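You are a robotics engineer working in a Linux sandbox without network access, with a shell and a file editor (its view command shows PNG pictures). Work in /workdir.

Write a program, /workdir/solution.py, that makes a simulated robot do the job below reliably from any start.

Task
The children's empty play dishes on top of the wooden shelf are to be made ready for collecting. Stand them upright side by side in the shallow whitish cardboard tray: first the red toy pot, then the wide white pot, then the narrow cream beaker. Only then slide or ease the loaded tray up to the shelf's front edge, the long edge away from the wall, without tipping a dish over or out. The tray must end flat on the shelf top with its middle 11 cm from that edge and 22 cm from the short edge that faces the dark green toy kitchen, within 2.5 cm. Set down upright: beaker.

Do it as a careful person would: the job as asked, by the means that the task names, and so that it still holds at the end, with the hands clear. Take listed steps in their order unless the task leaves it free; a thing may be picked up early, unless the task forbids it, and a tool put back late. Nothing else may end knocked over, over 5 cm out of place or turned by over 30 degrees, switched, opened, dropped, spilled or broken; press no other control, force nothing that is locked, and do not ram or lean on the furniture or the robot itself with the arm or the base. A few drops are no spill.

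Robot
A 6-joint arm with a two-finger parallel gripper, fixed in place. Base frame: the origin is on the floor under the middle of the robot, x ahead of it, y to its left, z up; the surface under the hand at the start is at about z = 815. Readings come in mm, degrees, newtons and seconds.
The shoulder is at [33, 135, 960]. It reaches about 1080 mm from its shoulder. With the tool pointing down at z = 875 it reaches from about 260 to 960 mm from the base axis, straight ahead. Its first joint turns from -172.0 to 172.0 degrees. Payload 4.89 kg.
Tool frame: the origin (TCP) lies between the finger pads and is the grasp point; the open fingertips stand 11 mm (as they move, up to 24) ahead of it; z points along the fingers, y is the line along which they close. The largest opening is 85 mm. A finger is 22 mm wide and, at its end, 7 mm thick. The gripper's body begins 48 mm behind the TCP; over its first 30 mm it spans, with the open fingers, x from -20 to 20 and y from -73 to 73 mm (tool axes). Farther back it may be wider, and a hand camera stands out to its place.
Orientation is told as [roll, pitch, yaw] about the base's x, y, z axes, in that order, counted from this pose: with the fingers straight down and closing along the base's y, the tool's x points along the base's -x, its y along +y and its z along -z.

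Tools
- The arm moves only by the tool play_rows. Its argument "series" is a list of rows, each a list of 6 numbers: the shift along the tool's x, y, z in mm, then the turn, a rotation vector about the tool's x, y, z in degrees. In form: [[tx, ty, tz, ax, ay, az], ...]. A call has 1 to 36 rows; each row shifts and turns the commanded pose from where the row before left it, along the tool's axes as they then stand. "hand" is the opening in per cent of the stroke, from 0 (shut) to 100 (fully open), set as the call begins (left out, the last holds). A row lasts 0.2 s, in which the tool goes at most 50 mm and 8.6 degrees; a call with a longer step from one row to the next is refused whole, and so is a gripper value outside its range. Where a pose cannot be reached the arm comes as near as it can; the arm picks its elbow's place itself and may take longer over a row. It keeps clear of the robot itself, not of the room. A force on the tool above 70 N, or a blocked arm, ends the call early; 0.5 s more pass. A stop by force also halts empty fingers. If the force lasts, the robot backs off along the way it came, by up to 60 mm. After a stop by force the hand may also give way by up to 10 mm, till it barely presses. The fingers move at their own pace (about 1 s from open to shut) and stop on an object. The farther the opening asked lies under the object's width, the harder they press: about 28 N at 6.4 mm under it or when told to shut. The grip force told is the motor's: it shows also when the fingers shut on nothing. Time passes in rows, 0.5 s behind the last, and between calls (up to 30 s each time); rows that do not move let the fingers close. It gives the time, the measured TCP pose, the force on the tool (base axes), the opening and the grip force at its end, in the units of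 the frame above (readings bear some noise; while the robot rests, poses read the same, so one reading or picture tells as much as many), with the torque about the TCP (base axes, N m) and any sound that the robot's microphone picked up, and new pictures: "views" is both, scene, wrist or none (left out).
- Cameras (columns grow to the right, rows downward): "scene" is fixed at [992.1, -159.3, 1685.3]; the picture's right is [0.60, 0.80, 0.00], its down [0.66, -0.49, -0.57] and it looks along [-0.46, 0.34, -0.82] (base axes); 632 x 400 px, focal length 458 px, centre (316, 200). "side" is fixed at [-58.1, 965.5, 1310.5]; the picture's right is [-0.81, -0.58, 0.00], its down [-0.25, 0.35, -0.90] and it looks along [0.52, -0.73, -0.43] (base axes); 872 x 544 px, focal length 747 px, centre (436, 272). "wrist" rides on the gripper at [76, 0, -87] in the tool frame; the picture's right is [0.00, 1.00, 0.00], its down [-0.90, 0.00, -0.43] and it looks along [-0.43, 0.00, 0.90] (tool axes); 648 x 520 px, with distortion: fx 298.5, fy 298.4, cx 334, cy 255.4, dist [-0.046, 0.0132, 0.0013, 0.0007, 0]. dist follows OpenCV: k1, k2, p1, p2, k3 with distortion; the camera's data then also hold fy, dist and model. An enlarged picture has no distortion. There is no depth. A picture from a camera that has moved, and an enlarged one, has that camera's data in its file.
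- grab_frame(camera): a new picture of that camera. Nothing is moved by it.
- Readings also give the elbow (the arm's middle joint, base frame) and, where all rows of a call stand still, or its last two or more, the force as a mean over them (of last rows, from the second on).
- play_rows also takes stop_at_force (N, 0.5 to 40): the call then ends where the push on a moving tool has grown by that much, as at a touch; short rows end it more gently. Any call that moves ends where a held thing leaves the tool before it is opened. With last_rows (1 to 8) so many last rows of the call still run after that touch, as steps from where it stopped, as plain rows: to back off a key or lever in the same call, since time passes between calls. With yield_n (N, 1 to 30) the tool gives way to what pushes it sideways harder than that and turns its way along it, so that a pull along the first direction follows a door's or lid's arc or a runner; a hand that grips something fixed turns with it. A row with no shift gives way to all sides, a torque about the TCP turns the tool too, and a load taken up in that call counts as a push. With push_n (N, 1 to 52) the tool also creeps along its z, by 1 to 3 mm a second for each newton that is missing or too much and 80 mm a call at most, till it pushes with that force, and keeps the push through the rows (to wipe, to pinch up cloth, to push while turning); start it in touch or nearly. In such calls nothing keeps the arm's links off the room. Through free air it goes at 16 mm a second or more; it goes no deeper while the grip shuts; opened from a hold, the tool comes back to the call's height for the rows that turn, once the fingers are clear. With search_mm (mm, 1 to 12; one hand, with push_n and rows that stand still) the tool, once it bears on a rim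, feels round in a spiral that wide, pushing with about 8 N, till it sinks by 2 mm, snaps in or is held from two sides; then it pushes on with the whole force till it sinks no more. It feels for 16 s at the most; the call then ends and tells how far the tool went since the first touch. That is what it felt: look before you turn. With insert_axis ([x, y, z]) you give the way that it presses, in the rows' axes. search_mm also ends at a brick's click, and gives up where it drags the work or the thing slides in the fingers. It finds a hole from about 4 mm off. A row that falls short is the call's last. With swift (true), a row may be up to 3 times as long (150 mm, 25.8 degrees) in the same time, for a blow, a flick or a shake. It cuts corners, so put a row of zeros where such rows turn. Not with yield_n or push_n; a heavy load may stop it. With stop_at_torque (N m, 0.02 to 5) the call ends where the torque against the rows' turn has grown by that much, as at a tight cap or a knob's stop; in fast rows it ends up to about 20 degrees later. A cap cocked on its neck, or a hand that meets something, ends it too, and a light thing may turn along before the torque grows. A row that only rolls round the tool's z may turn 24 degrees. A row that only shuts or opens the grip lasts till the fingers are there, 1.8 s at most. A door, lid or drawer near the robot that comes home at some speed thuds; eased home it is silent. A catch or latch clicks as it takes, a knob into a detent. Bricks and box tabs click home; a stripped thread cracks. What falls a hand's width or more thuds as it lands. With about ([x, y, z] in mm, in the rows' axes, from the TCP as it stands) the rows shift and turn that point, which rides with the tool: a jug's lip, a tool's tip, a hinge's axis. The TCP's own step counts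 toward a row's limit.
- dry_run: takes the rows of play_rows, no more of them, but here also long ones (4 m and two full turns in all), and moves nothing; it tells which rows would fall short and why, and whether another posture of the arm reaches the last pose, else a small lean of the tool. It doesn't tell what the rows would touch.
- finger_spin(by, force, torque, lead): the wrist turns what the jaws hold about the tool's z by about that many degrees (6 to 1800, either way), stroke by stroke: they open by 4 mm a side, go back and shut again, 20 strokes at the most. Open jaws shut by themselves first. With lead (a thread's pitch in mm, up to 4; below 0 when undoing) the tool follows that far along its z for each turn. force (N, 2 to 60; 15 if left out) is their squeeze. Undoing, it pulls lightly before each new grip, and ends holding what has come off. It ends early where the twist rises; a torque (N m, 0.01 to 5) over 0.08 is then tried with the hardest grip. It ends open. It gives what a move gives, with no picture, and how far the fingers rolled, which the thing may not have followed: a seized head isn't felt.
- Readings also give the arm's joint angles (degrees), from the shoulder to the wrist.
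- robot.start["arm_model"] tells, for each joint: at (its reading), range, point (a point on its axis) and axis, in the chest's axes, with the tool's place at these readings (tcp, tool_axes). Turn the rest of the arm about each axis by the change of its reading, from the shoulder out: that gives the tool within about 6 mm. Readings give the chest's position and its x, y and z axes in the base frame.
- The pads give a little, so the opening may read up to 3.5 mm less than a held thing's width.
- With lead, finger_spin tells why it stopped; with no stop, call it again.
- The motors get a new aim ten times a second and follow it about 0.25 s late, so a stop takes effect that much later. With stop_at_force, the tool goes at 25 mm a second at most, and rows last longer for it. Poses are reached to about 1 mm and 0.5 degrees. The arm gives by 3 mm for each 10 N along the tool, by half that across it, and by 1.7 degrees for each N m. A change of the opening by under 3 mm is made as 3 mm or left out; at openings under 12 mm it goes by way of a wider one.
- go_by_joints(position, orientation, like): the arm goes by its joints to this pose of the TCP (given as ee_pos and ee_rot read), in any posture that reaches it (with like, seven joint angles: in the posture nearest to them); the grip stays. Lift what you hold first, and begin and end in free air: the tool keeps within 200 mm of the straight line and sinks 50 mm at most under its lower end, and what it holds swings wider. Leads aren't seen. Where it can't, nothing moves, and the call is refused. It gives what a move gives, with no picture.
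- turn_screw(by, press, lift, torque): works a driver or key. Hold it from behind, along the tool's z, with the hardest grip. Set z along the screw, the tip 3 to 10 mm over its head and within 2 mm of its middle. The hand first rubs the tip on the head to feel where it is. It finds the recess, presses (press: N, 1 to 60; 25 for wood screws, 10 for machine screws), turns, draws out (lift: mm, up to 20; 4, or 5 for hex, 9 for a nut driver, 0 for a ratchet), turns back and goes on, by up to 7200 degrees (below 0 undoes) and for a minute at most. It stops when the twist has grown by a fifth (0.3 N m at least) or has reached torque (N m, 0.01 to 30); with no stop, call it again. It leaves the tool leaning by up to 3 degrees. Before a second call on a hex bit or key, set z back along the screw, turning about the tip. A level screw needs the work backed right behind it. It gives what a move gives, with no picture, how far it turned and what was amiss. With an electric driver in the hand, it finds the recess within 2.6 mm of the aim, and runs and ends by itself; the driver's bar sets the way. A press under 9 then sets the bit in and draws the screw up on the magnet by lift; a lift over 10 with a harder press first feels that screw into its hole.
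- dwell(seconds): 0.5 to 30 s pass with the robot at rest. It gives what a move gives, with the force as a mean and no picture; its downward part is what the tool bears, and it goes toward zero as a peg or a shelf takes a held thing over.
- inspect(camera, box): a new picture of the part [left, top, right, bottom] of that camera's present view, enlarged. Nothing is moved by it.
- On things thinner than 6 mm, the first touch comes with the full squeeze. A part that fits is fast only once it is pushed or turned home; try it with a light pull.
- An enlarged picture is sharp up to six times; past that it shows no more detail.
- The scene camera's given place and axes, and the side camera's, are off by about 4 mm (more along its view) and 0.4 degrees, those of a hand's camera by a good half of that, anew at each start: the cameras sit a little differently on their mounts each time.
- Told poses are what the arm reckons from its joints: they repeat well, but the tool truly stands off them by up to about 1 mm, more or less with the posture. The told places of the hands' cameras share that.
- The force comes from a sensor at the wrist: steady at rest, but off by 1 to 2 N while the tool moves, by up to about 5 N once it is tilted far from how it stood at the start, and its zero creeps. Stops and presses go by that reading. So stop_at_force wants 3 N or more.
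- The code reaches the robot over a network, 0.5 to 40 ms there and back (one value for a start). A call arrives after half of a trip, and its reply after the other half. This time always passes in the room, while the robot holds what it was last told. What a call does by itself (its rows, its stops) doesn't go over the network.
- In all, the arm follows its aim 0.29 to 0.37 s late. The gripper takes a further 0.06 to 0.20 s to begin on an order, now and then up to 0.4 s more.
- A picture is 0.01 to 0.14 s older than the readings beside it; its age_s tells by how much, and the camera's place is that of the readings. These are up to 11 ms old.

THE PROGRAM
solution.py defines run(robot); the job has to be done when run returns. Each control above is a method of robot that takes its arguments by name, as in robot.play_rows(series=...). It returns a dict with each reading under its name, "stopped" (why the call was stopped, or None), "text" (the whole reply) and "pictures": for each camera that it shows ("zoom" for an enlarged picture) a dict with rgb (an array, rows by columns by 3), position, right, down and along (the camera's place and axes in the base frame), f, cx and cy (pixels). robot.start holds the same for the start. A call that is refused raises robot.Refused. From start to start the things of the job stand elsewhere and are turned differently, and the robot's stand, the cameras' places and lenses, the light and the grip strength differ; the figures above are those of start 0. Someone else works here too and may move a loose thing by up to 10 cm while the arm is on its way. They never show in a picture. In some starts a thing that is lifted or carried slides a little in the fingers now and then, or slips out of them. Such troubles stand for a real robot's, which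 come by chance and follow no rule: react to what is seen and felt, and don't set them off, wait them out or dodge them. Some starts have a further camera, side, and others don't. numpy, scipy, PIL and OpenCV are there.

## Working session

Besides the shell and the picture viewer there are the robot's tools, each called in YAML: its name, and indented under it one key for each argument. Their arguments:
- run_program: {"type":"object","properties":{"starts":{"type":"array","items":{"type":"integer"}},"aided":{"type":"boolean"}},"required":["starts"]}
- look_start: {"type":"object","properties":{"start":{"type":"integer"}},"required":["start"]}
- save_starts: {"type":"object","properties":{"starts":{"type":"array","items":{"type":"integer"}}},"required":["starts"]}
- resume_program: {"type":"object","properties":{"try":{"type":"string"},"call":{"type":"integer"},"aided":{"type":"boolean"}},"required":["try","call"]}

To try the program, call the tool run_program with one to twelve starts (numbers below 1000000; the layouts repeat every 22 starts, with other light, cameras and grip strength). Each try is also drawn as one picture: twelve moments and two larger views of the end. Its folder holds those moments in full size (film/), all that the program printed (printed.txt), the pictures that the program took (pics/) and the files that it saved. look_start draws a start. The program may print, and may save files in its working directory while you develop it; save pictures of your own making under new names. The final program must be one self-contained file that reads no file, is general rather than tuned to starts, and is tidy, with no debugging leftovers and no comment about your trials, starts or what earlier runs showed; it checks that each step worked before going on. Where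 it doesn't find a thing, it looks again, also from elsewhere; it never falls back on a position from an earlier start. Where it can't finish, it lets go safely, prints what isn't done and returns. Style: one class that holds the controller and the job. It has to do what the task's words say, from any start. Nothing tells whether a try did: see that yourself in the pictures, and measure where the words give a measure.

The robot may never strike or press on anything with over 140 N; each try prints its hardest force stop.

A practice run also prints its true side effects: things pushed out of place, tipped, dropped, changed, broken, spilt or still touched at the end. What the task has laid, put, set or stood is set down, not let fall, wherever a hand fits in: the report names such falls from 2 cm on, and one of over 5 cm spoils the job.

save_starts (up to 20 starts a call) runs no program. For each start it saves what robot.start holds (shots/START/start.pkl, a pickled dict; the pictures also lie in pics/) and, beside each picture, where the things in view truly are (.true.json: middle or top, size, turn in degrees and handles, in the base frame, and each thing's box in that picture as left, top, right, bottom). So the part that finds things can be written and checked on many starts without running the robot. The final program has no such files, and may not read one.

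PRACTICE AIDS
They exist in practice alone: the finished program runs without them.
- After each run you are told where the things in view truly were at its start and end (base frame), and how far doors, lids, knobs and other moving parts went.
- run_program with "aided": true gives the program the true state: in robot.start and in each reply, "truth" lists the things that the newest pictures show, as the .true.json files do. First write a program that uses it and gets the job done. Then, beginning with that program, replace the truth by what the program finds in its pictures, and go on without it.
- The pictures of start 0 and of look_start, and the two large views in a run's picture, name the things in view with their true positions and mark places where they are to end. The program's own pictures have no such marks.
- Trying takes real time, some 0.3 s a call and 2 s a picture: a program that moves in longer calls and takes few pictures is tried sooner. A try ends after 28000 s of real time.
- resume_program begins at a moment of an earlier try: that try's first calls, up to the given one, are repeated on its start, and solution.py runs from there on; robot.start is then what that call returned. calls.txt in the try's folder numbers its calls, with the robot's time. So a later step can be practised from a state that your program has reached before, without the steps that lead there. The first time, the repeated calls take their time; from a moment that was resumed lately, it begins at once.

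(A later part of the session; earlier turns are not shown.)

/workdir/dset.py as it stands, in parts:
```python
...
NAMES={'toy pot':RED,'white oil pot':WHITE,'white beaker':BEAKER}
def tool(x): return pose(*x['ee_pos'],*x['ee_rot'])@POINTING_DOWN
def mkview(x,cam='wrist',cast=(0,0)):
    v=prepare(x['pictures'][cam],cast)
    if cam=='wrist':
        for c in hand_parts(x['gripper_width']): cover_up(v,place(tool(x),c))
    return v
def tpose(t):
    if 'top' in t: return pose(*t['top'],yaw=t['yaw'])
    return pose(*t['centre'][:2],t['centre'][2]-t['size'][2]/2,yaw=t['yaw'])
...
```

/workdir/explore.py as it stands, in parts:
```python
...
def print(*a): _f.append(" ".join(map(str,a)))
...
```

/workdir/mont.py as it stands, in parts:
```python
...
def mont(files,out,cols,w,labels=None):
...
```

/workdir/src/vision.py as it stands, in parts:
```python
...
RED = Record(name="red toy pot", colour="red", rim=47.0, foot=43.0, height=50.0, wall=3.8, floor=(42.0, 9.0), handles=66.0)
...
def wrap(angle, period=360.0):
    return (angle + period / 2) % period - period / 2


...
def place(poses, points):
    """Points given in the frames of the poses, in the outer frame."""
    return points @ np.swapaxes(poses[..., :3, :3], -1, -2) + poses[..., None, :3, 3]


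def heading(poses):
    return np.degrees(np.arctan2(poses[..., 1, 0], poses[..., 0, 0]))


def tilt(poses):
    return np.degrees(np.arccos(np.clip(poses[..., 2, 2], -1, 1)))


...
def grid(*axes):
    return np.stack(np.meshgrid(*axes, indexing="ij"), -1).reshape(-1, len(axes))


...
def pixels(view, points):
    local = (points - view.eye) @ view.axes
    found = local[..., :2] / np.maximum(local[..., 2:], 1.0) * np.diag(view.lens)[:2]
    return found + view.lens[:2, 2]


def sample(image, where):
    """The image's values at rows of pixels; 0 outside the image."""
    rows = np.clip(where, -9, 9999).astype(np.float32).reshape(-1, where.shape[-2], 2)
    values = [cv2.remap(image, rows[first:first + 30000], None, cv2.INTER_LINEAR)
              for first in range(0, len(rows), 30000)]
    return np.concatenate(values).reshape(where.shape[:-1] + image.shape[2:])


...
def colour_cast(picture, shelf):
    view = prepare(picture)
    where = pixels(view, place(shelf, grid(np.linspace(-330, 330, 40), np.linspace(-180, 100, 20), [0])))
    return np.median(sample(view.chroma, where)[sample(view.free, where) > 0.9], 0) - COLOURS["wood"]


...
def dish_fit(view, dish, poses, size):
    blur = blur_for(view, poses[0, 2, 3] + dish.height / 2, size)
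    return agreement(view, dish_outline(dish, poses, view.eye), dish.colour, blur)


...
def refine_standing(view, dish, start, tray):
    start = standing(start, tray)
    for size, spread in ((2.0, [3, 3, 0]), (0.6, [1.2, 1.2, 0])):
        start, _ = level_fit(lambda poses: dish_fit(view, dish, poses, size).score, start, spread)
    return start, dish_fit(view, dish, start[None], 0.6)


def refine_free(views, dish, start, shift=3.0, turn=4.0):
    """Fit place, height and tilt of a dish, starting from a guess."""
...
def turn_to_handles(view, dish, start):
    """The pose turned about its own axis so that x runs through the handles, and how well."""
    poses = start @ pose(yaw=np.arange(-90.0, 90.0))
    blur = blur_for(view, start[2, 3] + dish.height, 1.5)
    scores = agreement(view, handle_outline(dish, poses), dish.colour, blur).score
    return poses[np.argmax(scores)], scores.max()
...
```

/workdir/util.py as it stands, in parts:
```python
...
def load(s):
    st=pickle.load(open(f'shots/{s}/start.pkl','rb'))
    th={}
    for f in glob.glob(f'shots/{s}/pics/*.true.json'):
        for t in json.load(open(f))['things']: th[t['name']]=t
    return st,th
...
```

```bash
cd /workdir; cat explore.py; cat dset.py; cat t3.py; cat util.py
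```

```text
import numpy as np, pickle
from scipy.spatial.transform import Rotation as Rot
import builtins
_f=[]
def print(*a): _f.append(" ".join(map(str,a)))
R0=np.diag([-1.,1,-1]); Z=np.array([0,0,1.])
def ori(yaw,roll=0,pitch=0): return Rot.from_euler('z',yaw,degrees=True).as_matrix()@R0@Rot.from_euler('xy',[roll,pitch],degrees=True).as_matrix()
def dirv(a): return np.array([np.cos(np.radians(a)),np.sin(np.radians(a)),0])
def wrap(a): return (a+180)%360-180
class J:
    def __init__(s,r):
        s.r=r; s.last=r.start; s.log=[]; s.truth={}; s.note(r.start,'start')
    def note(s,x,tag=''):
        if 'ee_pos' in x: s.last=x
        ch=[]
        for t in (x.get('truth') or []):
            o=s.truth.get(t['name'])
            if 'centre' in t and o and (np.abs(np.array(o['centre'])-t['centre']).max()>1 or o['tilt']!=t['tilt']): ch.append((t['name'],t['centre'],t['yaw'],t['tilt']))
            s.truth[t['name']]=t
        s.log.append(dict(x,tag=tag,alltruth=dict(s.truth)))
        print(len(s.log)-1,tag,*[x.get(k) for k in ('clock','ee_pos','ee_rot','force','gripper_width','stopped')],ch,[l for l in x['text'].split('\n') if 'sound' in l or 'hear' in l])
        return x
    def pose(s):
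        return np.array(s.last['ee_pos']),Rot.from_euler('xyz',s.last['ee_rot'],degrees=True).as_matrix()@R0
    def move(s,p,R=None,v=40,w=8,tag='',rel=False,**k):
        p0,Ra=s.pose()
        if rel: p=p0+p
        if R is None: R=Ra
        rv=Rot.from_matrix(Ra.T@R).as_rotvec()
        n=int(np.ceil(max(np.linalg.norm(p-p0)/v,np.degrees(np.linalg.norm(rv))/w,1)))
        rows=[];Rc=Ra
        for i in range(n):
            rows.append([*(Rc.T@(p-p0)/n),*np.degrees(rv/n)]); Rc=Rc@Rot.from_rotvec(rv/n).as_matrix()
        rows=[[float(x) for x in r] for r in rows]
        while len(rows)>36:
            s.note(s.r.play_rows(series=rows[:36]),tag); rows=rows[36:]
        return s.note(s.r.play_rows(series=rows,**k),tag)
    def hand(s,mm,tag='hand',**k):
        return s.note(s.r.play_rows(series=[[0]*6],hand=mm/85*100,**k),tag)
    def at(s,n):
        c=np.array(s.truth[n]['centre']); c[2]=815; return c
    def slot(s,a,b):
        y=s.truth['white pairs tray']['yaw']
        return s.at('white pairs tray')+a*dirv(y)+b*dirv(y+90)
    def go(s):
        T=s.truth; sh=T['pine shelf top']; o=np.array(sh['top']); 
        u=dirv(-45); v=dirv(45)
        s.move(o-200*u-80*v+360*Z,ori(45),tag='survey',views='both',hand=100)
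        s.move(o+150*u-90*v+360*Z,ori(45),tag='survey',views='both')
        for name,slot,H,R,lean in (('toy pot',(80,-30),50,44,5),('white oil pot',(-22,22),70,44,2.5),('white beaker',(-102,-45),85,0,0)):
          for attempt in range(3):
            def plan():
                c=s.at(name)
                if name=='toy pot':
                    yaw=min([wrap(T[name]['yaw']),wrap(T[name]['yaw']+180)],key=lambda y:abs(wrap(y-30)))
                elif R: yaw=45
                else: yaw=-45
                return c,c+R*dirv(yaw+90),yaw
            c,g,yaw=plan()
            s.move(g+(H+130)*Z,ori(yaw,lean),tag='hover '+name,views='wrist',hand=36 if R else 100)
            c2,g2,yaw=plan()
            s.move(g2+(H+55)*Z,ori(yaw,lean),tag='hover2 '+name,views='wrist')
            c2,g,yaw=plan()
            if np.linalg.norm(g-g2)>3: s.move(g+(H+55)*Z,ori(yaw,lean),tag='hover2 '+name,views='wrist')
            if T[name]['tilt']>15: print('TIPPED'); return
            gz=H-2 if R else H-15
            s.move(g+gz*Z,v=10,tag='down '+name,views='wrist',stop_at_force=6)
            s.hand(0 if R else 50)
            s.move(15*Z,rel=True,v=8,tag='lift '+name,views='wrist')
            s.move(28*Z,rel=True,v=10,tag='lift '+name,views='wrist')
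            py=(65 if name=='toy pot' else 45) if R else -45
            lost=False
            for k in (3,2,1):
                p=s.slot(*slot)+R*dirv(py+90)+(gz+43)*Z
                p0,_=s.pose(); y0=s.last['ee_rot'][2]
                s.move(p0+(p-p0)/k,ori(y0+wrap(py-y0)/k,lean),v=20,tag='carry '+name,views='wrist')
                if s.last['gripper_width']<1.5 or (not R and s.last['gripper_width']<51.5): lost=True; break
            if not lost:
                s.move(-50*Z,rel=True,v=4,tag='set '+name,views='wrist',stop_at_force=4)
            s.hand(22 if R else 78)
            s.move(110*Z,rel=True,v=20,tag='up '+name,views='wrist')
            q=s.slot(0,-150)+300*Z
            s.move(q,ori(45),tag='check',views='both',hand=100)
            if np.linalg.norm(s.at(name)-s.slot(*slot))<15: break
            print('RETRY')
        for attempt in range(3):
            y=T['white pairs tray']['yaw']
            s.move(s.slot(-15,-104)+200*Z,ori(y),tag='hover tray',views='wrist',hand=30)
            y=T['white pairs tray']['yaw']
            s.move(s.slot(-15,-104)+125*Z,ori(y),tag='hover2 tray',views='wrist')
            s.move(s.slot(-15,-104)+34*Z,v=15,tag='down tray',views='wrist',stop_at_force=6)
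            s.hand(0)
            goal=o-170*u-120*v
            for k in (3,2,1):
                d=(goal-s.at('white pairs tray'))/k
                s.move(d,rel=True,v=12,tag='drag',views='wrist')
            s.hand(22)
            s.move(120*Z,rel=True,v=20,tag='up')
            s.move(goal-30*v+330*Z,ori(45),tag='final',views='both',hand=100)
            print('ERR',s.at('white pairs tray')-goal)
            if np.linalg.norm(s.at('white pairs tray')-goal)<10: break
def run(robot):
    j=J(robot)
    try: j.go()
    finally: pickle.dump(j.log,open("log.pkl","wb")); open("log.txt","w").write("\n".join(_f))
import pickle, glob, sys, numpy as np, cv2
sys.path.insert(0,'src')
import vision as V
from vision import *
NAMES={'toy pot':RED,'white oil pot':WHITE,'white beaker':BEAKER}
def tool(x): return pose(*x['ee_pos'],*x['ee_rot'])@POINTING_DOWN
def mkview(x,cam='wrist',cast=(0,0)):
    v=prepare(x['pictures'][cam],cast)
    if cam=='wrist':
        for c in hand_parts(x['gripper_width']): cover_up(v,place(tool(x),c))
    return v
def tpose(t):
    if 'top' in t: return pose(*t['top'],yaw=t['yaw'])
    return pose(*t['centre'][:2],t['centre'][2]-t['size'][2]/2,yaw=t['yaw'])
def logs(pat='runs/00[45]_start*'):
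    for d in sorted(glob.glob(pat)): yield d,pickle.load(open(d+'/log.pkl','rb'))
def draw(im,v,o,col=(0,255,0),s=1):
    q=pixels(v,o.points[0]); w=np.broadcast_to(o.weights,o.points.shape[:2])[0]
    for a,b in zip(q,w):
        if b>0 and np.abs(a).max()<5000: cv2.circle(im,tuple(int(k*s) for k in a),1,col,-1)
from dset import *
import time
from multiprocessing import Pool
cv2.setNumThreads(1)
def work(d):
    L=pickle.load(open(d+'/log.pkl','rb')); out=[]
    S=tpose(L[0]['alltruth']['pine shelf top']); cast=colour_cast(L[1]['pictures']['wrist'],S)
    for i,x in enumerate(L):
        if i==0 or 'wrist' not in (x.get('pictures') or {}): continue
        tag=x['tag']; k=tag.split(' ')[0]
        if k in('lift','set','drag') or (k=='carry' and L[i+1]['tag'].startswith('carry')): continue
        v=mkview(x,cast=cast); T=x['alltruth']; TT=tpose(T['white pairs tray'])
        held=tag.split(' ',1)[1] if k=='carry' else None
        if held: 
            D=NAMES[held]; cover_up(v,place(tpose(T[held]),np.vstack([ring(16)*(D.rim+2)+UP*D.height,ring(16)*(D.foot+2)])))
        t=time.time(); P,f=search_tray(v,S); e=np.linalg.inv(TT)@P
        out.append((d,i,tag,'tray',e[0,3],e[1,3],wrap(heading(e),180),f.score[0],f.edge[0],f.fill[0],f.shown[0],tray_fit(v,TT[None],.8).shown[0],time.time()-t,0,0,0,0,0))
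        for n,D in NAMES.items():
            if n==held: continue
            t=time.time(); TP=tpose(T[n]); P,f=search_standing(v,D,S,TT); dt=time.time()-t
            F,fs=refine_free([v],D,P) if f.score[0]>.3 else (P,0)
            hy=hs=0
            if D.handles: H,hs=turn_to_handles(v,D,P); hy=wrap(heading(H)-T[n]['yaw'],180)
            out.append((d,i,tag,n,*(P-TP)[:2,3],hy,f.score[0],f.edge[0],f.fill[0],f.shown[0],dish_fit(v,D,TP[None],.6).shown[0],dt,hs,tilt(F),(F-TP)[2,3],fs,0))
    return out
if __name__=='__main__':
    with Pool(2) as p: R=sum(p.map(work,sorted(glob.glob(sys.argv[1]))),[])
    pickle.dump(R,open('/tmp/R.pkl','wb'))
import pickle, json, glob, numpy as np, cv2
def load(s):
    st=pickle.load(open(f'shots/{s}/start.pkl','rb'))
    th={}
    for f in glob.glob(f'shots/{s}/pics/*.true.json'):
        for t in json.load(open(f))['things']: th[t['name']]=t
    return st,th
def project(p,P):
    d=np.asarray(P,float)-p['position']
    x=d@p['right'];y=d@p['down'];z=d@p['along']
    z=np.where(z>1,z,np.nan)
    x=x/z;y=y/z
    if 'dist' in p:
        k1,k2,p1,p2,k3=p['dist'];r2=x*x+y*y
        g=1+k1*r2+k2*r2**2+k3*r2**3
        x,y=x*g+2*p1*x*y+p2*(r2+2*x*x),y*g+p1*(r2+2*y*y)+2*p2*x*y
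    return np.stack([p['cx']+p['f']*x,p['cy']+p.get('fy',p['f'])*y],-1)
def rect(p,o,yaw,z,hu=450,hv=300,s=1.0):
    a=np.radians(yaw);u=np.array([np.cos(a),np.sin(a),0]);v=np.array([-u[1],u[0],0])
    U,V=np.meshgrid(np.arange(-hu,hu,s),np.arange(hv,-hv,-s))
    P=np.array([o[0],o[1],z])+U[...,None]*u+V[...,None]*v
    q=np.nan_to_num(project(p,P),nan=-10).astype(np.float32)
    return cv2.remap(p['rgb'],q[...,0],q[...,1],cv2.INTER_LINEAR)
```

```bash
cd /workdir; ls runs runs/004_start1 runs/004_start1/pics | head -120; cat runs/004_start1/log.txt | cut -c1-200 | head -70; cat mont.py; cat t4.py
```

```text
runs:
003_start0
004_start1
004_start2
004_start3
004_start4
004_start5
004_start6
004_start7
004_start8
005_start10
005_start11
005_start12
005_start13
005_start14
005_start15
005_start16
005_start17
005_start18
005_start19
005_start20
005_start9

runs/004_start1:
calls.txt
film
film.png
log.pkl
pics
printed.txt
solution.py

runs/004_start1/pics:
000_scene.json
000_scene.png
000_side.json
000_side.png
000_wrist.json
000_wrist.png
001_scene.json
001_scene.png
001_wrist.json
001_wrist.png
002_scene.json
002_scene.png
002_wrist.json
002_wrist.png
003_wrist.json
003_wrist.png
004_wrist.json
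004_wrist.png
005_wrist.json
005_wrist.png
008_wrist.json
008_wrist.png
009_wrist.json
009_wrist.png
010_wrist.json
010_wrist.png
012_wrist.json
012_wrist.png
013_wrist.json
013_wrist.png
014_wrist.json
014_wrist.png
017_wrist.json
017_wrist.png
018_scene.json
018_scene.png
018_wrist.json
018_wrist.png
019_wrist.json
019_wrist.png
020_wrist.json
020_wrist.png
021_wrist.json
021_wrist.png
024_wrist.json
024_wrist.png
025_wrist.json
025_wrist.png
026_wrist.json
026_wrist.png
028_wrist.json
028_wrist.png
029_wrist.json
029_wrist.png
030_wrist.json
030_wrist.png
033_wrist.json
033_wrist.png
034_scene.json
034_scene.png
034_wrist.json
034_wrist.png
035_wrist.json
035_wrist.png
036_wrist.json
036_wrist.png
037_wrist.json
037_wrist.png
040_wrist.json
040_wrist.png
041_wrist.json
041_wrist.png
042_wrist.json
042_wrist.png
044_wrist.json
044_wrist.png
045_wrist.json
045_wrist.png
046_wrist.json
046_wrist.png
049_wrist.json
049_wrist.png
050_scene.json
050_scene.png
050_wrist.json
050_wrist.png
051_wrist.json
import cv2, numpy as np, sys
def mont(files,out,cols,w,labels=None):
    ims=[]
    for i,f in enumerate(files):
        im=cv2.imread(f) if isinstance(f,str) else f
        if im is None: im=np.zeros((400,632,3),np.uint8)
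        h=int(w*0.7)
        s=min(w/im.shape[1],h/im.shape[0])
        im=cv2.resize(im,None,fx=s,fy=s,interpolation=cv2.INTER_AREA)
        c=np.zeros((h,w,3),np.uint8); c[:im.shape[0],:im.shape[1]]=im[:h,:w]
        cv2.putText(c,str(labels[i] if labels else i),(4,18),0,0.6,(0,255,255),2)
        ims.append(c)
    while len(ims)%cols: ims.append(np.zeros_like(ims[0]))
    cv2.imwrite(out,np.vstack([np.hstack(ims[i:i+cols]) for i in range(0,len(ims),cols)]))
if __name__=='__main__':
    mont([f'shots/{s}/pics/000_scene.png' for s in range(12)],'/tmp/m1.png',3,632,list(range(12)))
    mont([f'shots/{s}/pics/000_scene.png' for s in range(12,24)],'/tmp/m2.png',3,632,list(range(12,24)))
    mont([f'shots/{s}/pics/000_wrist.png' for s in range(12)],'/tmp/m3.png',4,500,list(range(12)))
from dset import *
from util import load
ims=[]
for s in range(40):
    st,th=load(s); T=tpose(th['pine shelf top'])
    v=mkview(st,'scene')
    P,m=rough_shelf([v]); e=np.linalg.inv(T)@P
    if np.abs(e[:2,3]).max()>25:
        print(s,e[:2,3].round(),wrap(heading(e),180).round(),round(m,2))
        im=(np.dstack([v.colours['wood'],v.colours['cream'],v.colours['red']])*255).astype(np.uint8); draw(im,v,shelf_outline(P[None]),(255,255,255)); ims.append(np.hstack([v.rgb,im]))
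cv2.imwrite('/tmp/a.png',np.vstack(ims[:3])[...,::-1])cat: runs/004_start1/log.txt: No such file or directory
```

View /workdir/start0/pics/000_scene.png

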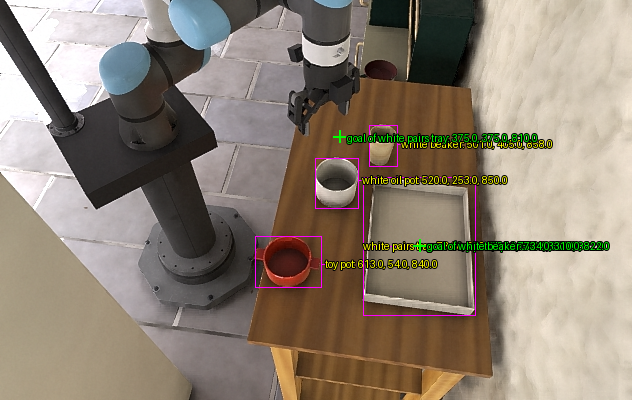

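View /workdir/start0/pics/000_side.png

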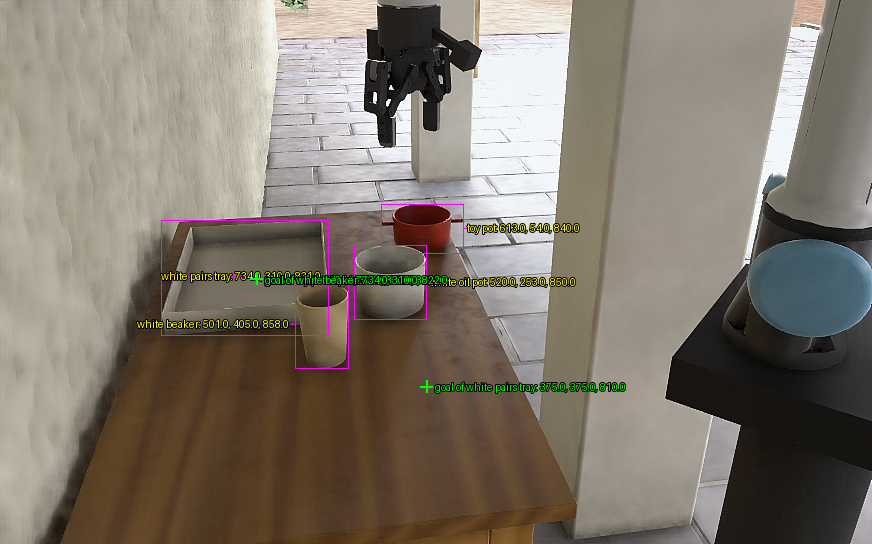

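```bash
cd /workdir; cat > /tmp/m.py <<'E'
import sys; sys.path.insert(0,'/workdir')
import pickle, cv2
from mont import mont
L=pickle.load(open('runs/004_start1/log.pkl','rb'))
ims=[];lab=[]
for i,x in enumerate(L):
    if 'wrist' in (x.get('pictures') or {}) and i in (0,1,2,3,4,5,9,13,14,17,18,19,20,21,25,29,35,36,37,41,45,46,51,52,53,56,58,61):
        ims.append(x['pictures']['wrist']['rgb'][...,::-1].copy()); lab.append(f"{i} {x['tag']}")
mont(ims[:24],'/tmp/a.png',6,330,lab)
print(L[5]['text']); print(L[0].keys()); print(L[0]['arm_model'])
E
python /tmp/m.py
```

```text
clock: 12.1
ee_pos: [744.1, 108.4, 862.5]
ee_rot: [-5.0, -0.1, -11.9]
force: [0.1, 0.6, 0.1]
wrist_torque: [-0.07, 0.01, 0.0]
gripper_width: 30.3
finger_force: 0.1
joint angles: [-0.4, 35.9, 0.0, 84.6, 119.6, 94.9, 11.6]
elbow: [309.0, 5.0, 1304.1]
joints allow a turn about the tool's z of: [160.0, -180.0]
chest position: [-0.0, -0.0, 960.0]
chest axes: [[1.0, 0.0, 0.0], [0.0, 1.0, 0.0], [0.0, 0.0, 1.0]]
dict_keys(['stopped', 'text', 'clock', 'ee_pos', 'ee_rot', 'force', 'wrist_torque', 'gripper_width', 'finger_force', 'joint angles', 'elbow', 'chest position', 'chest axes', 'truth', 'pictures', 'arm_model', 'tag', 'alltruth'])
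{'at': [-4.66, 2.14, 0.0, 94.46, 96.61, 89.97, -4.71], 'range': [[-170.0, 170.0], [-95.0, 112.0], [0.0, 0.0], [2.0, 164.0], [-66.0, 273.0], [-170.0, 170.0], [-175.0, 175.0]], 'point': [[60.0, 0.0, 0.0], [71.2, 137.5, 0.0], [71.2, 137.5, 0.0], [76.4, 5.7, 424.7], [464.5, -26.0, 379.6], [474.8, 100.6, 379.6], [574.5, 92.5, 279.6]], 'axis': [[0.0, 0.0, 1.0], [0.0813, 0.9967, 0.0], [0.0, 0.0, 0.0], [0.0813, 0.9967, 0.0], [-0.0813, -0.9967, 0.0], [-0.9967, 0.0813, -0.0001], [0.0001, 0.0005, -1.0]], 'slides': [False, False, False, False, False, False, False], 'tcp': [574.5, 92.6, 137.6], 'tool_axes': [[-1.0, -0.0009, -0.0001], [-0.0009, 1.0, 0.0005], [0.0001, 0.0005, -1.0]]}
```

View /tmp/a.png

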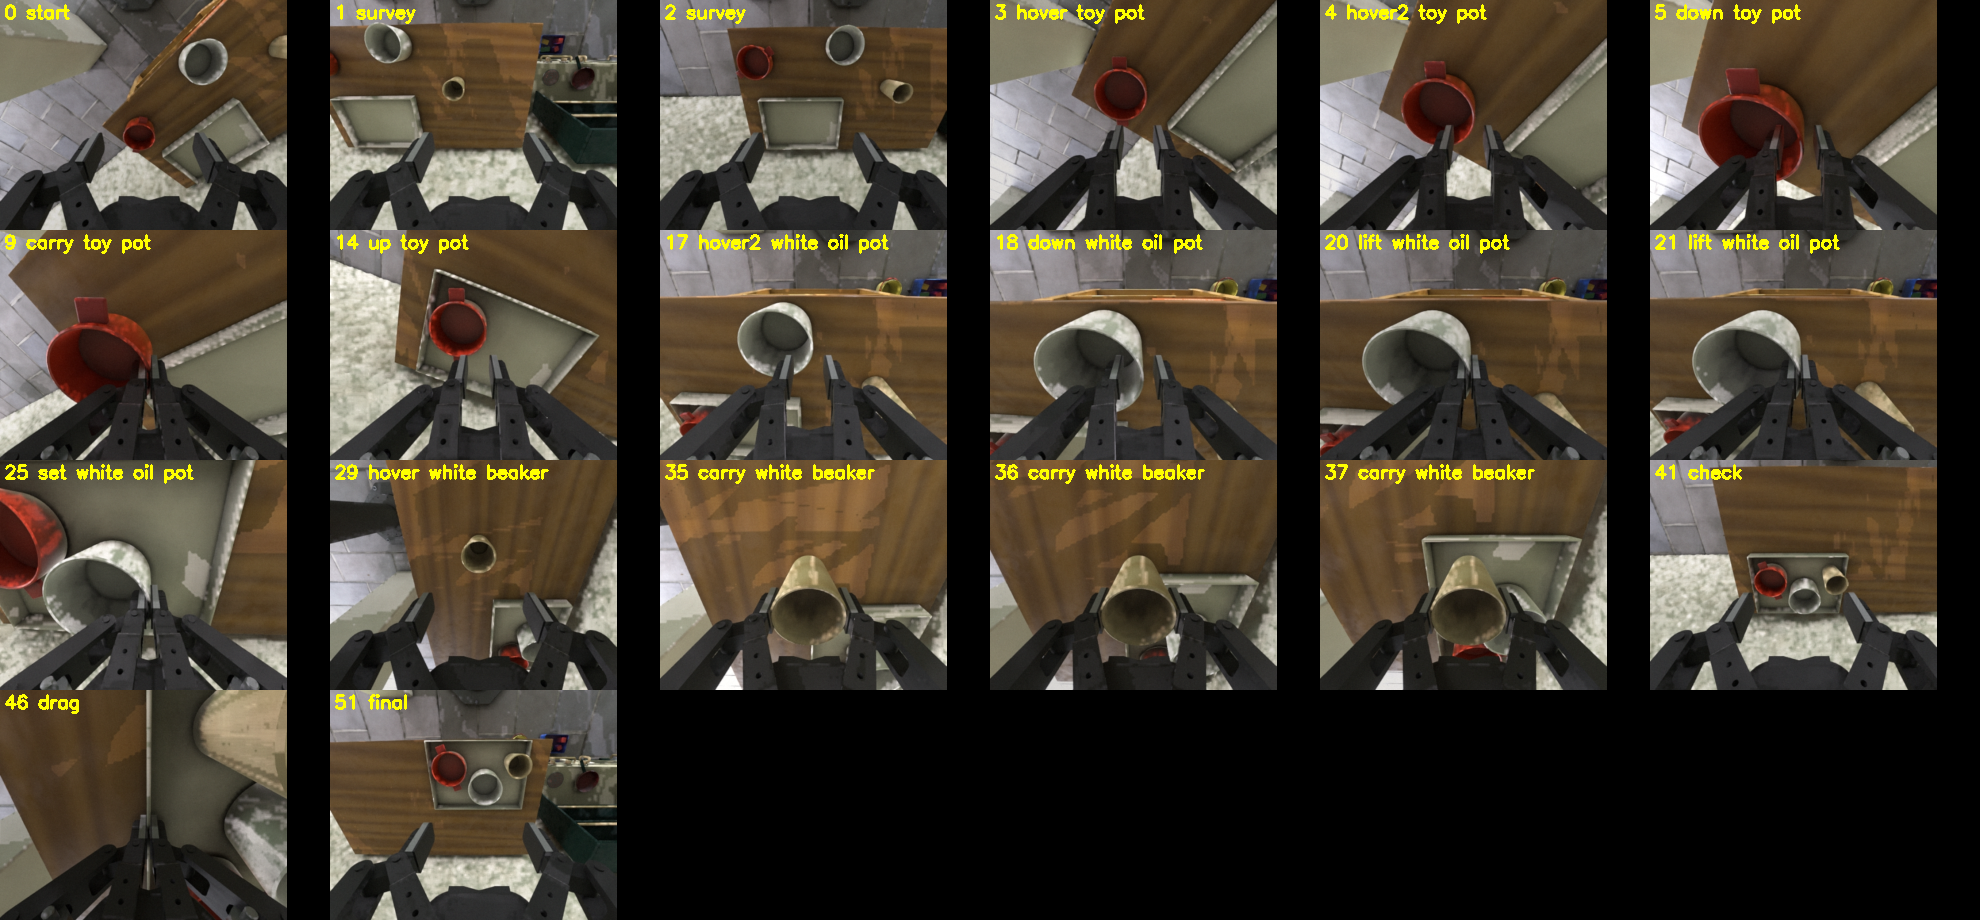

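```bash
cd /workdir; export OMP_NUM_THREADS=1 OPENBLAS_NUM_THREADS=1; cat ana.py; python ana.py 2>&1 | cut -c1-220 | head -70; cat runs/004_start1/printed.txt | tail -20 | cut -c1-250
```

```text
import pickle, sys, glob, numpy as np
np.set_printoptions(suppress=True)
from scipy.spatial.transform import Rotation as Rot
R0=np.diag([-1.,1,-1])
for d in sys.argv[1:]:
    L=pickle.load(open(d+'/log.pkl','rb'))
    print(d,len(L))
    prev=None; held=None; ref=None
    for i,x in enumerate(L):
        T=x['alltruth']; tag=x['tag']
        nm=tag.split(' ',1)[1] if tag.split(' ')[0] in('lift','carry','set') else None
        if prev:
            for n,t in T.items():
                if n in prev and 'centre' in t and n!=nm and tag not in('drag','hand'):
                    dd=np.array(t['centre'])-prev[n]['centre']
                    if np.abs(dd).max()>2.5: print('   MOVED',i,tag,n,dd,t['yaw']-prev[n]['yaw'],t['tilt'])
        if nm:
            R=Rot.from_euler('xyz',x['ee_rot'],degrees=True).as_matrix()@R0
            rel=R.T@(np.array(T[nm]['centre'])-x['ee_pos']); s=np.r_[rel,T[nm]['tilt'],(T[nm]['yaw']-x['ee_rot'][2]+180)%360-180,x['gripper_width']]
            if held==nm: s[4]=ref[4]+(s[4]-ref[4]+180)%360-180
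            if held!=nm: 
                ref=s; (x['gripper_width']<3.2) and print('   grip',i,nm,np.round(s,1),x['finger_force'])
            elif np.abs(s-ref).max()>2.2: print('      slide',i,tag,np.round(s-ref,1),x['stopped'] and x['stopped'][:70]); ref=s
        held=nm
        if x['stopped'] and not tag.startswith('set'): print('   STOP',i,tag,x['stopped'])
        prev=T
33 lift white beaker 64.6 [486.0, 430.5, 900.3] [0.5, 0.2, -45.0] [0.0, -0.2, -0.5] 59.2 None [('white beaker', [486.0, 431.0, 872.0], 16.0, 1)] []
34 lift white beaker 65.9 [486.3, 430.5, 928.0] [0.5, 0.2, -45.0] [0.1, 0.2, 0.0] 59.2 None [('white beaker', [486.0, 431.0, 900.0], 16.0, 0)] []
35 carry white beaker 67.5 [557.3, 408.0, 927.8] [-0.2, -0.1, -45.0] [-0.3, 0.4, 0.4] 59.2 None [('white beaker', [557.0, 408.0, 899.0], 16.0, 0)] []
36 carry white beaker 69.0 [628.2, 383.7, 927.5] [-0.2, -0.1, -44.9] [0.1, -0.2, 0.4] 59.2 None [('white beaker', [628.0, 384.0, 899.0], 16.0, 0)] []
37 carry white beaker 70.6 [698.3, 361.6, 928.2] [0.3, 0.2, -45.3] [0.2, 0.5, 0.3] 59.2 None [('white beaker', [698.0, 362.0, 900.0], 16.0, 0)] []
38 set white beaker 73.6 [698.9, 361.7, 890.2] [0.3, 0.2, -45.3] [0.6, -0.1, 1.4] 59.2 stopped in row 13: the force on the tool changed by as much as was asked; the commanded pose now lies on the row's line, as far along as the tool got [('white beak
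39 hand 75.0 [698.9, 361.7, 890.2] [0.3, 0.2, -45.3] [0.5, -0.2, 0.5] 78.9 None [] []
40 up white beaker 76.9 [698.8, 361.6, 999.7] [0.3, 0.2, -45.3] [0.2, 0.1, 0.3] 78.9 None [] []
41 check 80.1 [697.4, 215.3, 1114.9] [0.2, 0.0, 45.0] [0.0, 0.2, 0.6] 85.3 None [] []
42 hover tray 83.2 [719.1, 257.8, 1015.4] [-0.2, 0.1, -44.9] [0.8, -0.4, 0.3] 25.2 None [] []
43 hover2 tray 84.3 [719.3, 257.7, 940.1] [0.1, -0.2, -44.9] [0.4, -0.2, 0.8] 25.2 None [] []
44 down tray 88.7 [718.6, 258.6, 848.9] [0.1, -0.3, -44.9] [0.3, 0.0, 0.1] 25.2 None [] []
45 hand 90.3 [718.7, 258.6, 848.8] [0.1, -0.3, -44.9] [0.3, 0.0, 0.3] 2.7 None [] []
46 drag 93.4 [587.1, 288.0, 849.5] [0.0, -0.2, -45.0] [0.2, -1.0, 0.2] 2.7 None [('toy pot', [708.0, 272.0, 845.0], -116.0, 0), ('white pairs tray', [672.0, 351.0, 831.0], -45.0, 0), ('white oil pot', [673.0, 380.0, 854.0], -78.0, 0), ('white beaker'
47 drag 96.5 [455.4, 318.9, 849.0] [0.1, -0.2, -45.0] [0.2, 0.3, -0.3] 2.7 None [('toy pot', [576.0, 303.0, 844.0], -116.0, 0), ('white pairs tray', [540.0, 382.0, 831.0], -45.0, 0), ('white oil pot', [541.0, 411.0, 854.0], -78.0, 0), ('white beaker'
48 drag 99.7 [322.1, 348.6, 849.0] [0.1, -0.3, -45.0] [1.3, -0.5, 0.6] 2.7 None [('toy pot', [443.0, 333.0, 844.0], -116.0, 0), ('white pairs tray', [407.0, 412.0, 831.0], -45.0, 0), ('white oil pot', [408.0, 441.0, 854.0], -78.0, 0), ('white beaker'
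49 hand 101.0 [322.1, 348.6, 848.9] [0.1, -0.3, -45.0] [0.7, 0.0, -0.1] 22.1 None [] []
50 up 103.0 [322.3, 348.7, 969.2] [0.1, -0.3, -45.0] [0.2, -0.3, 0.2] 22.1 None [] []
51 final 106.1 [387.5, 390.8, 1144.2] [0.2, -0.1, 44.8] [0.4, 0.4, 0.2] 85.3 None [] []
ERR [-0.93903346 -0.35533906  0.        ]
```

```bash
cd /workdir; export OMP_NUM_THREADS=1 OPENBLAS_NUM_THREADS=1; python ana.py runs/00[45]_start* 2>&1 | cut -c1-200 | grep -v grip | head -70
```

```text
runs/004_start1 52
      slide 23 carry white oil pot [-0.2 -0.6 -0.2  0.  -3.  -0.3] None
runs/004_start2 52
runs/004_start3 52
      slide 34 lift white beaker [-0.8  0.9 -5.1  0.  -4.   0. ] None
runs/004_start4 62
   MOVED 18 down white oil pot white oil pot [ 79. -35.   0.] 0.0 0
      slide 21 lift white oil pot [-0.4  0.6 28.   0.   0.   0. ] None
      slide 22 carry white oil pot [75.7 28.4 -0.9  0.   0.   0. ] None
runs/004_start5 52
runs/004_start6 52
runs/004_start7 52
      slide 37 carry white beaker [ 0.9  0.5 -2.6  1.   4.3  0. ] None
runs/004_start8 52
      slide 37 carry white beaker [ 0.9  0.3 -0.2  1.  -3.  -1. ] None
runs/005_start10 52
      slide 9 carry toy pot [-0.5  0.5  5.8  0.  -0.8  0. ] None
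runs/005_start11 52
   MOVED 44 down tray toy pot [23. 20.  0.] 0.0 0
runs/005_start12 52
runs/005_start13 52
runs/005_start14 52
runs/005_start15 52
runs/005_start16 53
   MOVED 4 hover2 toy pot toy pot [-5. 56.  0.] 0.0 0
   MOVED 5 hover2 toy pot toy pot [-1. 10.  0.] 0.0 0
      slide 37 carry white beaker [-0.2  0.4 -1.8  0.  -3.7  0.5] None
runs/005_start17 52
runs/005_start18 52
runs/005_start19 52
runs/005_start20 52
   MOVED 44 down tray toy pot [19. 21.  0.] -1.0 0
runs/005_start9 52
```

```bash
cd /workdir; export OMP_NUM_THREADS=1 OPENBLAS_NUM_THREADS=1; cat > t5.py <<'E'
from dset import *
from multiprocessing import Pool
cv2.setNumThreads(1)
def work(d):
    L=pickle.load(open(d+'/log.pkl','rb')); out=[]
    S=tpose(L[0]['alltruth']['pine shelf top']); cast=colour_cast(L[1]['pictures']['wrist'],S)
    prev=None
    for i,x in enumerate(L):
        if i==0 or 'wrist' not in (x.get('pictures') or {}): continue
        tag=x['tag']; k=tag.split(' ')[0]
        if k not in('down','lift','carry','set') or 'tray' in tag: continue
        n=tag.split(' ',1)[1]; D=NAMES[n]
        v=mkview(x,cast=cast); T=x['alltruth']; TP=tpose(T[n])
        F,fs=refine_free([v],D,TP); e=tool(x)[:3,:3].T@(F-TP)[:3,3]
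        rim=tool(x)[:3,:3].T@((F-TP)@np.array([0,0,D.height,1]))[:3]
        out.append((d,i,k,n,*e,*rim,tilt(F),T[n]['tilt'],fs,dish_fit(v,D,TP[None],.6).shown[0]))
    return out
if __name__=='__main__':
    with Pool(2) as p: R=sum(p.map(work,sorted(glob.glob('runs/00[45]_start*'))),[])
    np.set_printoptions(suppress=True,precision=2,linewidth=200)
    for n in NAMES:
        A=np.array([r[4:] for r in R if r[3]==n and r[12]>.2 and r[2]!='down'])
        print(n,len(A),sum(r[3]==n and r[2]!='down' for r in R)); print(np.percentile(A,[0,5,50,95,100],axis=0))
E
time python t5.py
```

```text
toy pot 120 120
[[ -6.39 -10.22  -8.43  -3.15  -5.87  -8.35   0.21   0.     0.56   0.61]
 [ -3.45  -4.7   -5.69  -1.71  -2.81  -5.5    0.31   0.     0.6    0.62]
 [  1.65   0.28   0.09   1.65   0.98   0.04   1.6    0.     0.67   0.63]
 [  4.95   4.35   3.83   5.19   3.95   3.79   4.77   0.     0.74   0.64]
 [  6.53   5.74   9.31   6.65   5.7    9.27   7.09   1.     0.76   0.64]]
white oil pot 123 123
[[-2.87 -5.88 -6.83 -2.13 -2.87 -6.86  0.04  0.    0.59  0.63]
 [-1.56 -2.24 -4.7  -1.43 -1.52 -4.73  0.19  0.    0.61  0.63]
 [ 1.12  0.34 -0.6   1.27  0.91 -0.62  0.7   0.    0.76  0.65]
 [ 4.43  3.03  2.35  4.89  3.54  2.33  1.44  0.    0.86  0.66]
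 [ 5.31  3.73  4.26  5.86  4.49  4.2   2.71  1.    0.88  1.  ]]
white beaker 120 120
[[-4.5  -5.57 -7.5  -3.6  -3.91 -7.49  0.04  0.    0.6   0.65]
 [-1.59 -3.1  -4.47 -1.06 -2.73 -4.46  0.29  0.    0.71  0.66]
 [ 1.23  0.07  0.26  1.8   0.23  0.26  0.77  0.    0.79  0.69]
 [ 3.64  3.16  2.98  4.21  2.53  2.98  1.63  1.    0.85  0.74]
 [ 4.32  3.87 10.07  5.67  3.03 10.1   2.8   1.    0.87  0.74]]
real	0m58.835s
user	1m46.167s
sys	0m1.588s
```

```bash
cd /workdir; export OMP_NUM_THREADS=1 OPENBLAS_NUM_THREADS=1; cat > t6.py <<'E'
from dset import *
from multiprocessing import Pool
cv2.setNumThreads(1)
def work(d):
    L=pickle.load(open(d+'/log.pkl','rb')); out=[]; kit=[]
    S=tpose(L[0]['alltruth']['pine shelf top']); cast=colour_cast(L[1]['pictures']['wrist'],S)
    for i,x in enumerate(L):
        if i==0 or 'wrist' not in (x.get('pictures') or {}): continue
        tag=x['tag']; k=tag.split(' ')[0]
        if k not in('survey','check','hover','hover2','final'): continue
        v=mkview(x,cast=cast); T=x['alltruth']; TT=tpose(T['white pairs tray']); TP=tpose(T['toy pot'])
        if k=='survey':
            b=v.chroma-cast; green=((b[...,0]<-.25)&(b[...,1]>-.15)).astype(np.float32)*v.free
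            kit.append([sample(green,pixels(v,place(S,grid(s*np.arange(420,700,20),np.arange(-200,300,20),[0])))).mean() for s in(-1,1)])
        if dish_fit(v,RED,TP[None],.6).shown[0]<.6: continue
        P,f=refine_standing(v,RED,TP,TT); row=[k]
        for hz in (2,5,8,11,14):
            V.HZ=hz; H,hs=turn_to_handles(v,RED,P); row+=[hs,wrap(heading(H)-heading(TP),180)]
        out.append(row)
    return out,np.max(kit,0)
if __name__=='__main__':
    with Pool(2) as p: RR=p.map(work,sorted(glob.glob('runs/00[45]_start*')))
    np.set_printoptions(suppress=True,precision=2,linewidth=200)
    print(np.array([k for _,k in RR]).T)
    R=sum((r for r,_ in RR),[])
    for k in('survey','check','hover','hover2','final'):
        A=np.array([r[1:] for r in R if r[0]==k]); print(k,len(A),'score',np.median(A[:,::2],0),'min',A[:,::2].min(0),'bad',(np.abs(A[:,1::2])>12).sum(0))
    A=np.array([r[1:] for r in R])
    for j in range(5): print(j,np.sort(A[np.abs(A[:,2*j+1])>12,2*j])[-8:], np.percentile(A[:,2*j],[5,10,25]))
E
time python t6.py
```

```text
[[0.23 0.21 0.24 0.2  0.22 0.23 0.26 0.22 0.22 0.24 0.23 0.23 0.26 0.24 0.24 0.21 0.25 0.18 0.24 0.23]
 [0.   0.   0.   0.   0.   0.   0.   0.   0.   0.   0.   0.   0.   0.   0.   0.   0.   0.   0.   0.  ]]
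survey 28 score [0.7  0.77 0.81 0.74 0.63] min [0.33 0.42 0.5  0.47 0.33] bad [0 0 0 0 0]
check 61 score [0.53 0.73 0.77 0.69 0.5 ] min [0.32 0.54 0.63 0.48 0.24] bad [0 0 0 0 0]
hover 42 score [0.48 0.57 0.65 0.54 0.39] min [ 0.05  0.1   0.01 -0.03  0.03] bad [11  7  7  8 11]
hover2 21 score [0.84 0.82 0.78 0.74 0.68] min [0.79 0.77 0.73 0.51 0.36] bad [0 0 0 0 0]
final 20 score [0.69 0.79 0.85 0.85 0.83] min [0.54 0.65 0.73 0.77 0.68] bad [0 0 0 0 0]
0 [0.11 0.12 0.13 0.18 0.21 0.36 0.39 0.48] [0.2  0.37 0.49]
1 [0.1  0.11 0.14 0.15 0.16 0.17 0.2 ] [0.32 0.48 0.68]
2 [0.01 0.08 0.14 0.18 0.19 0.23 0.23] [0.28 0.52 0.71]
3 [-0.03  0.06  0.13  0.21  0.22  0.26  0.27  0.31] [0.3  0.49 0.62]
4 [0.2  0.21 0.24 0.25 0.29 0.3  0.34 0.39] [0.26 0.34 0.43]
real	0m22.890s
user	0m39.694s
sys	0m1.757s
```

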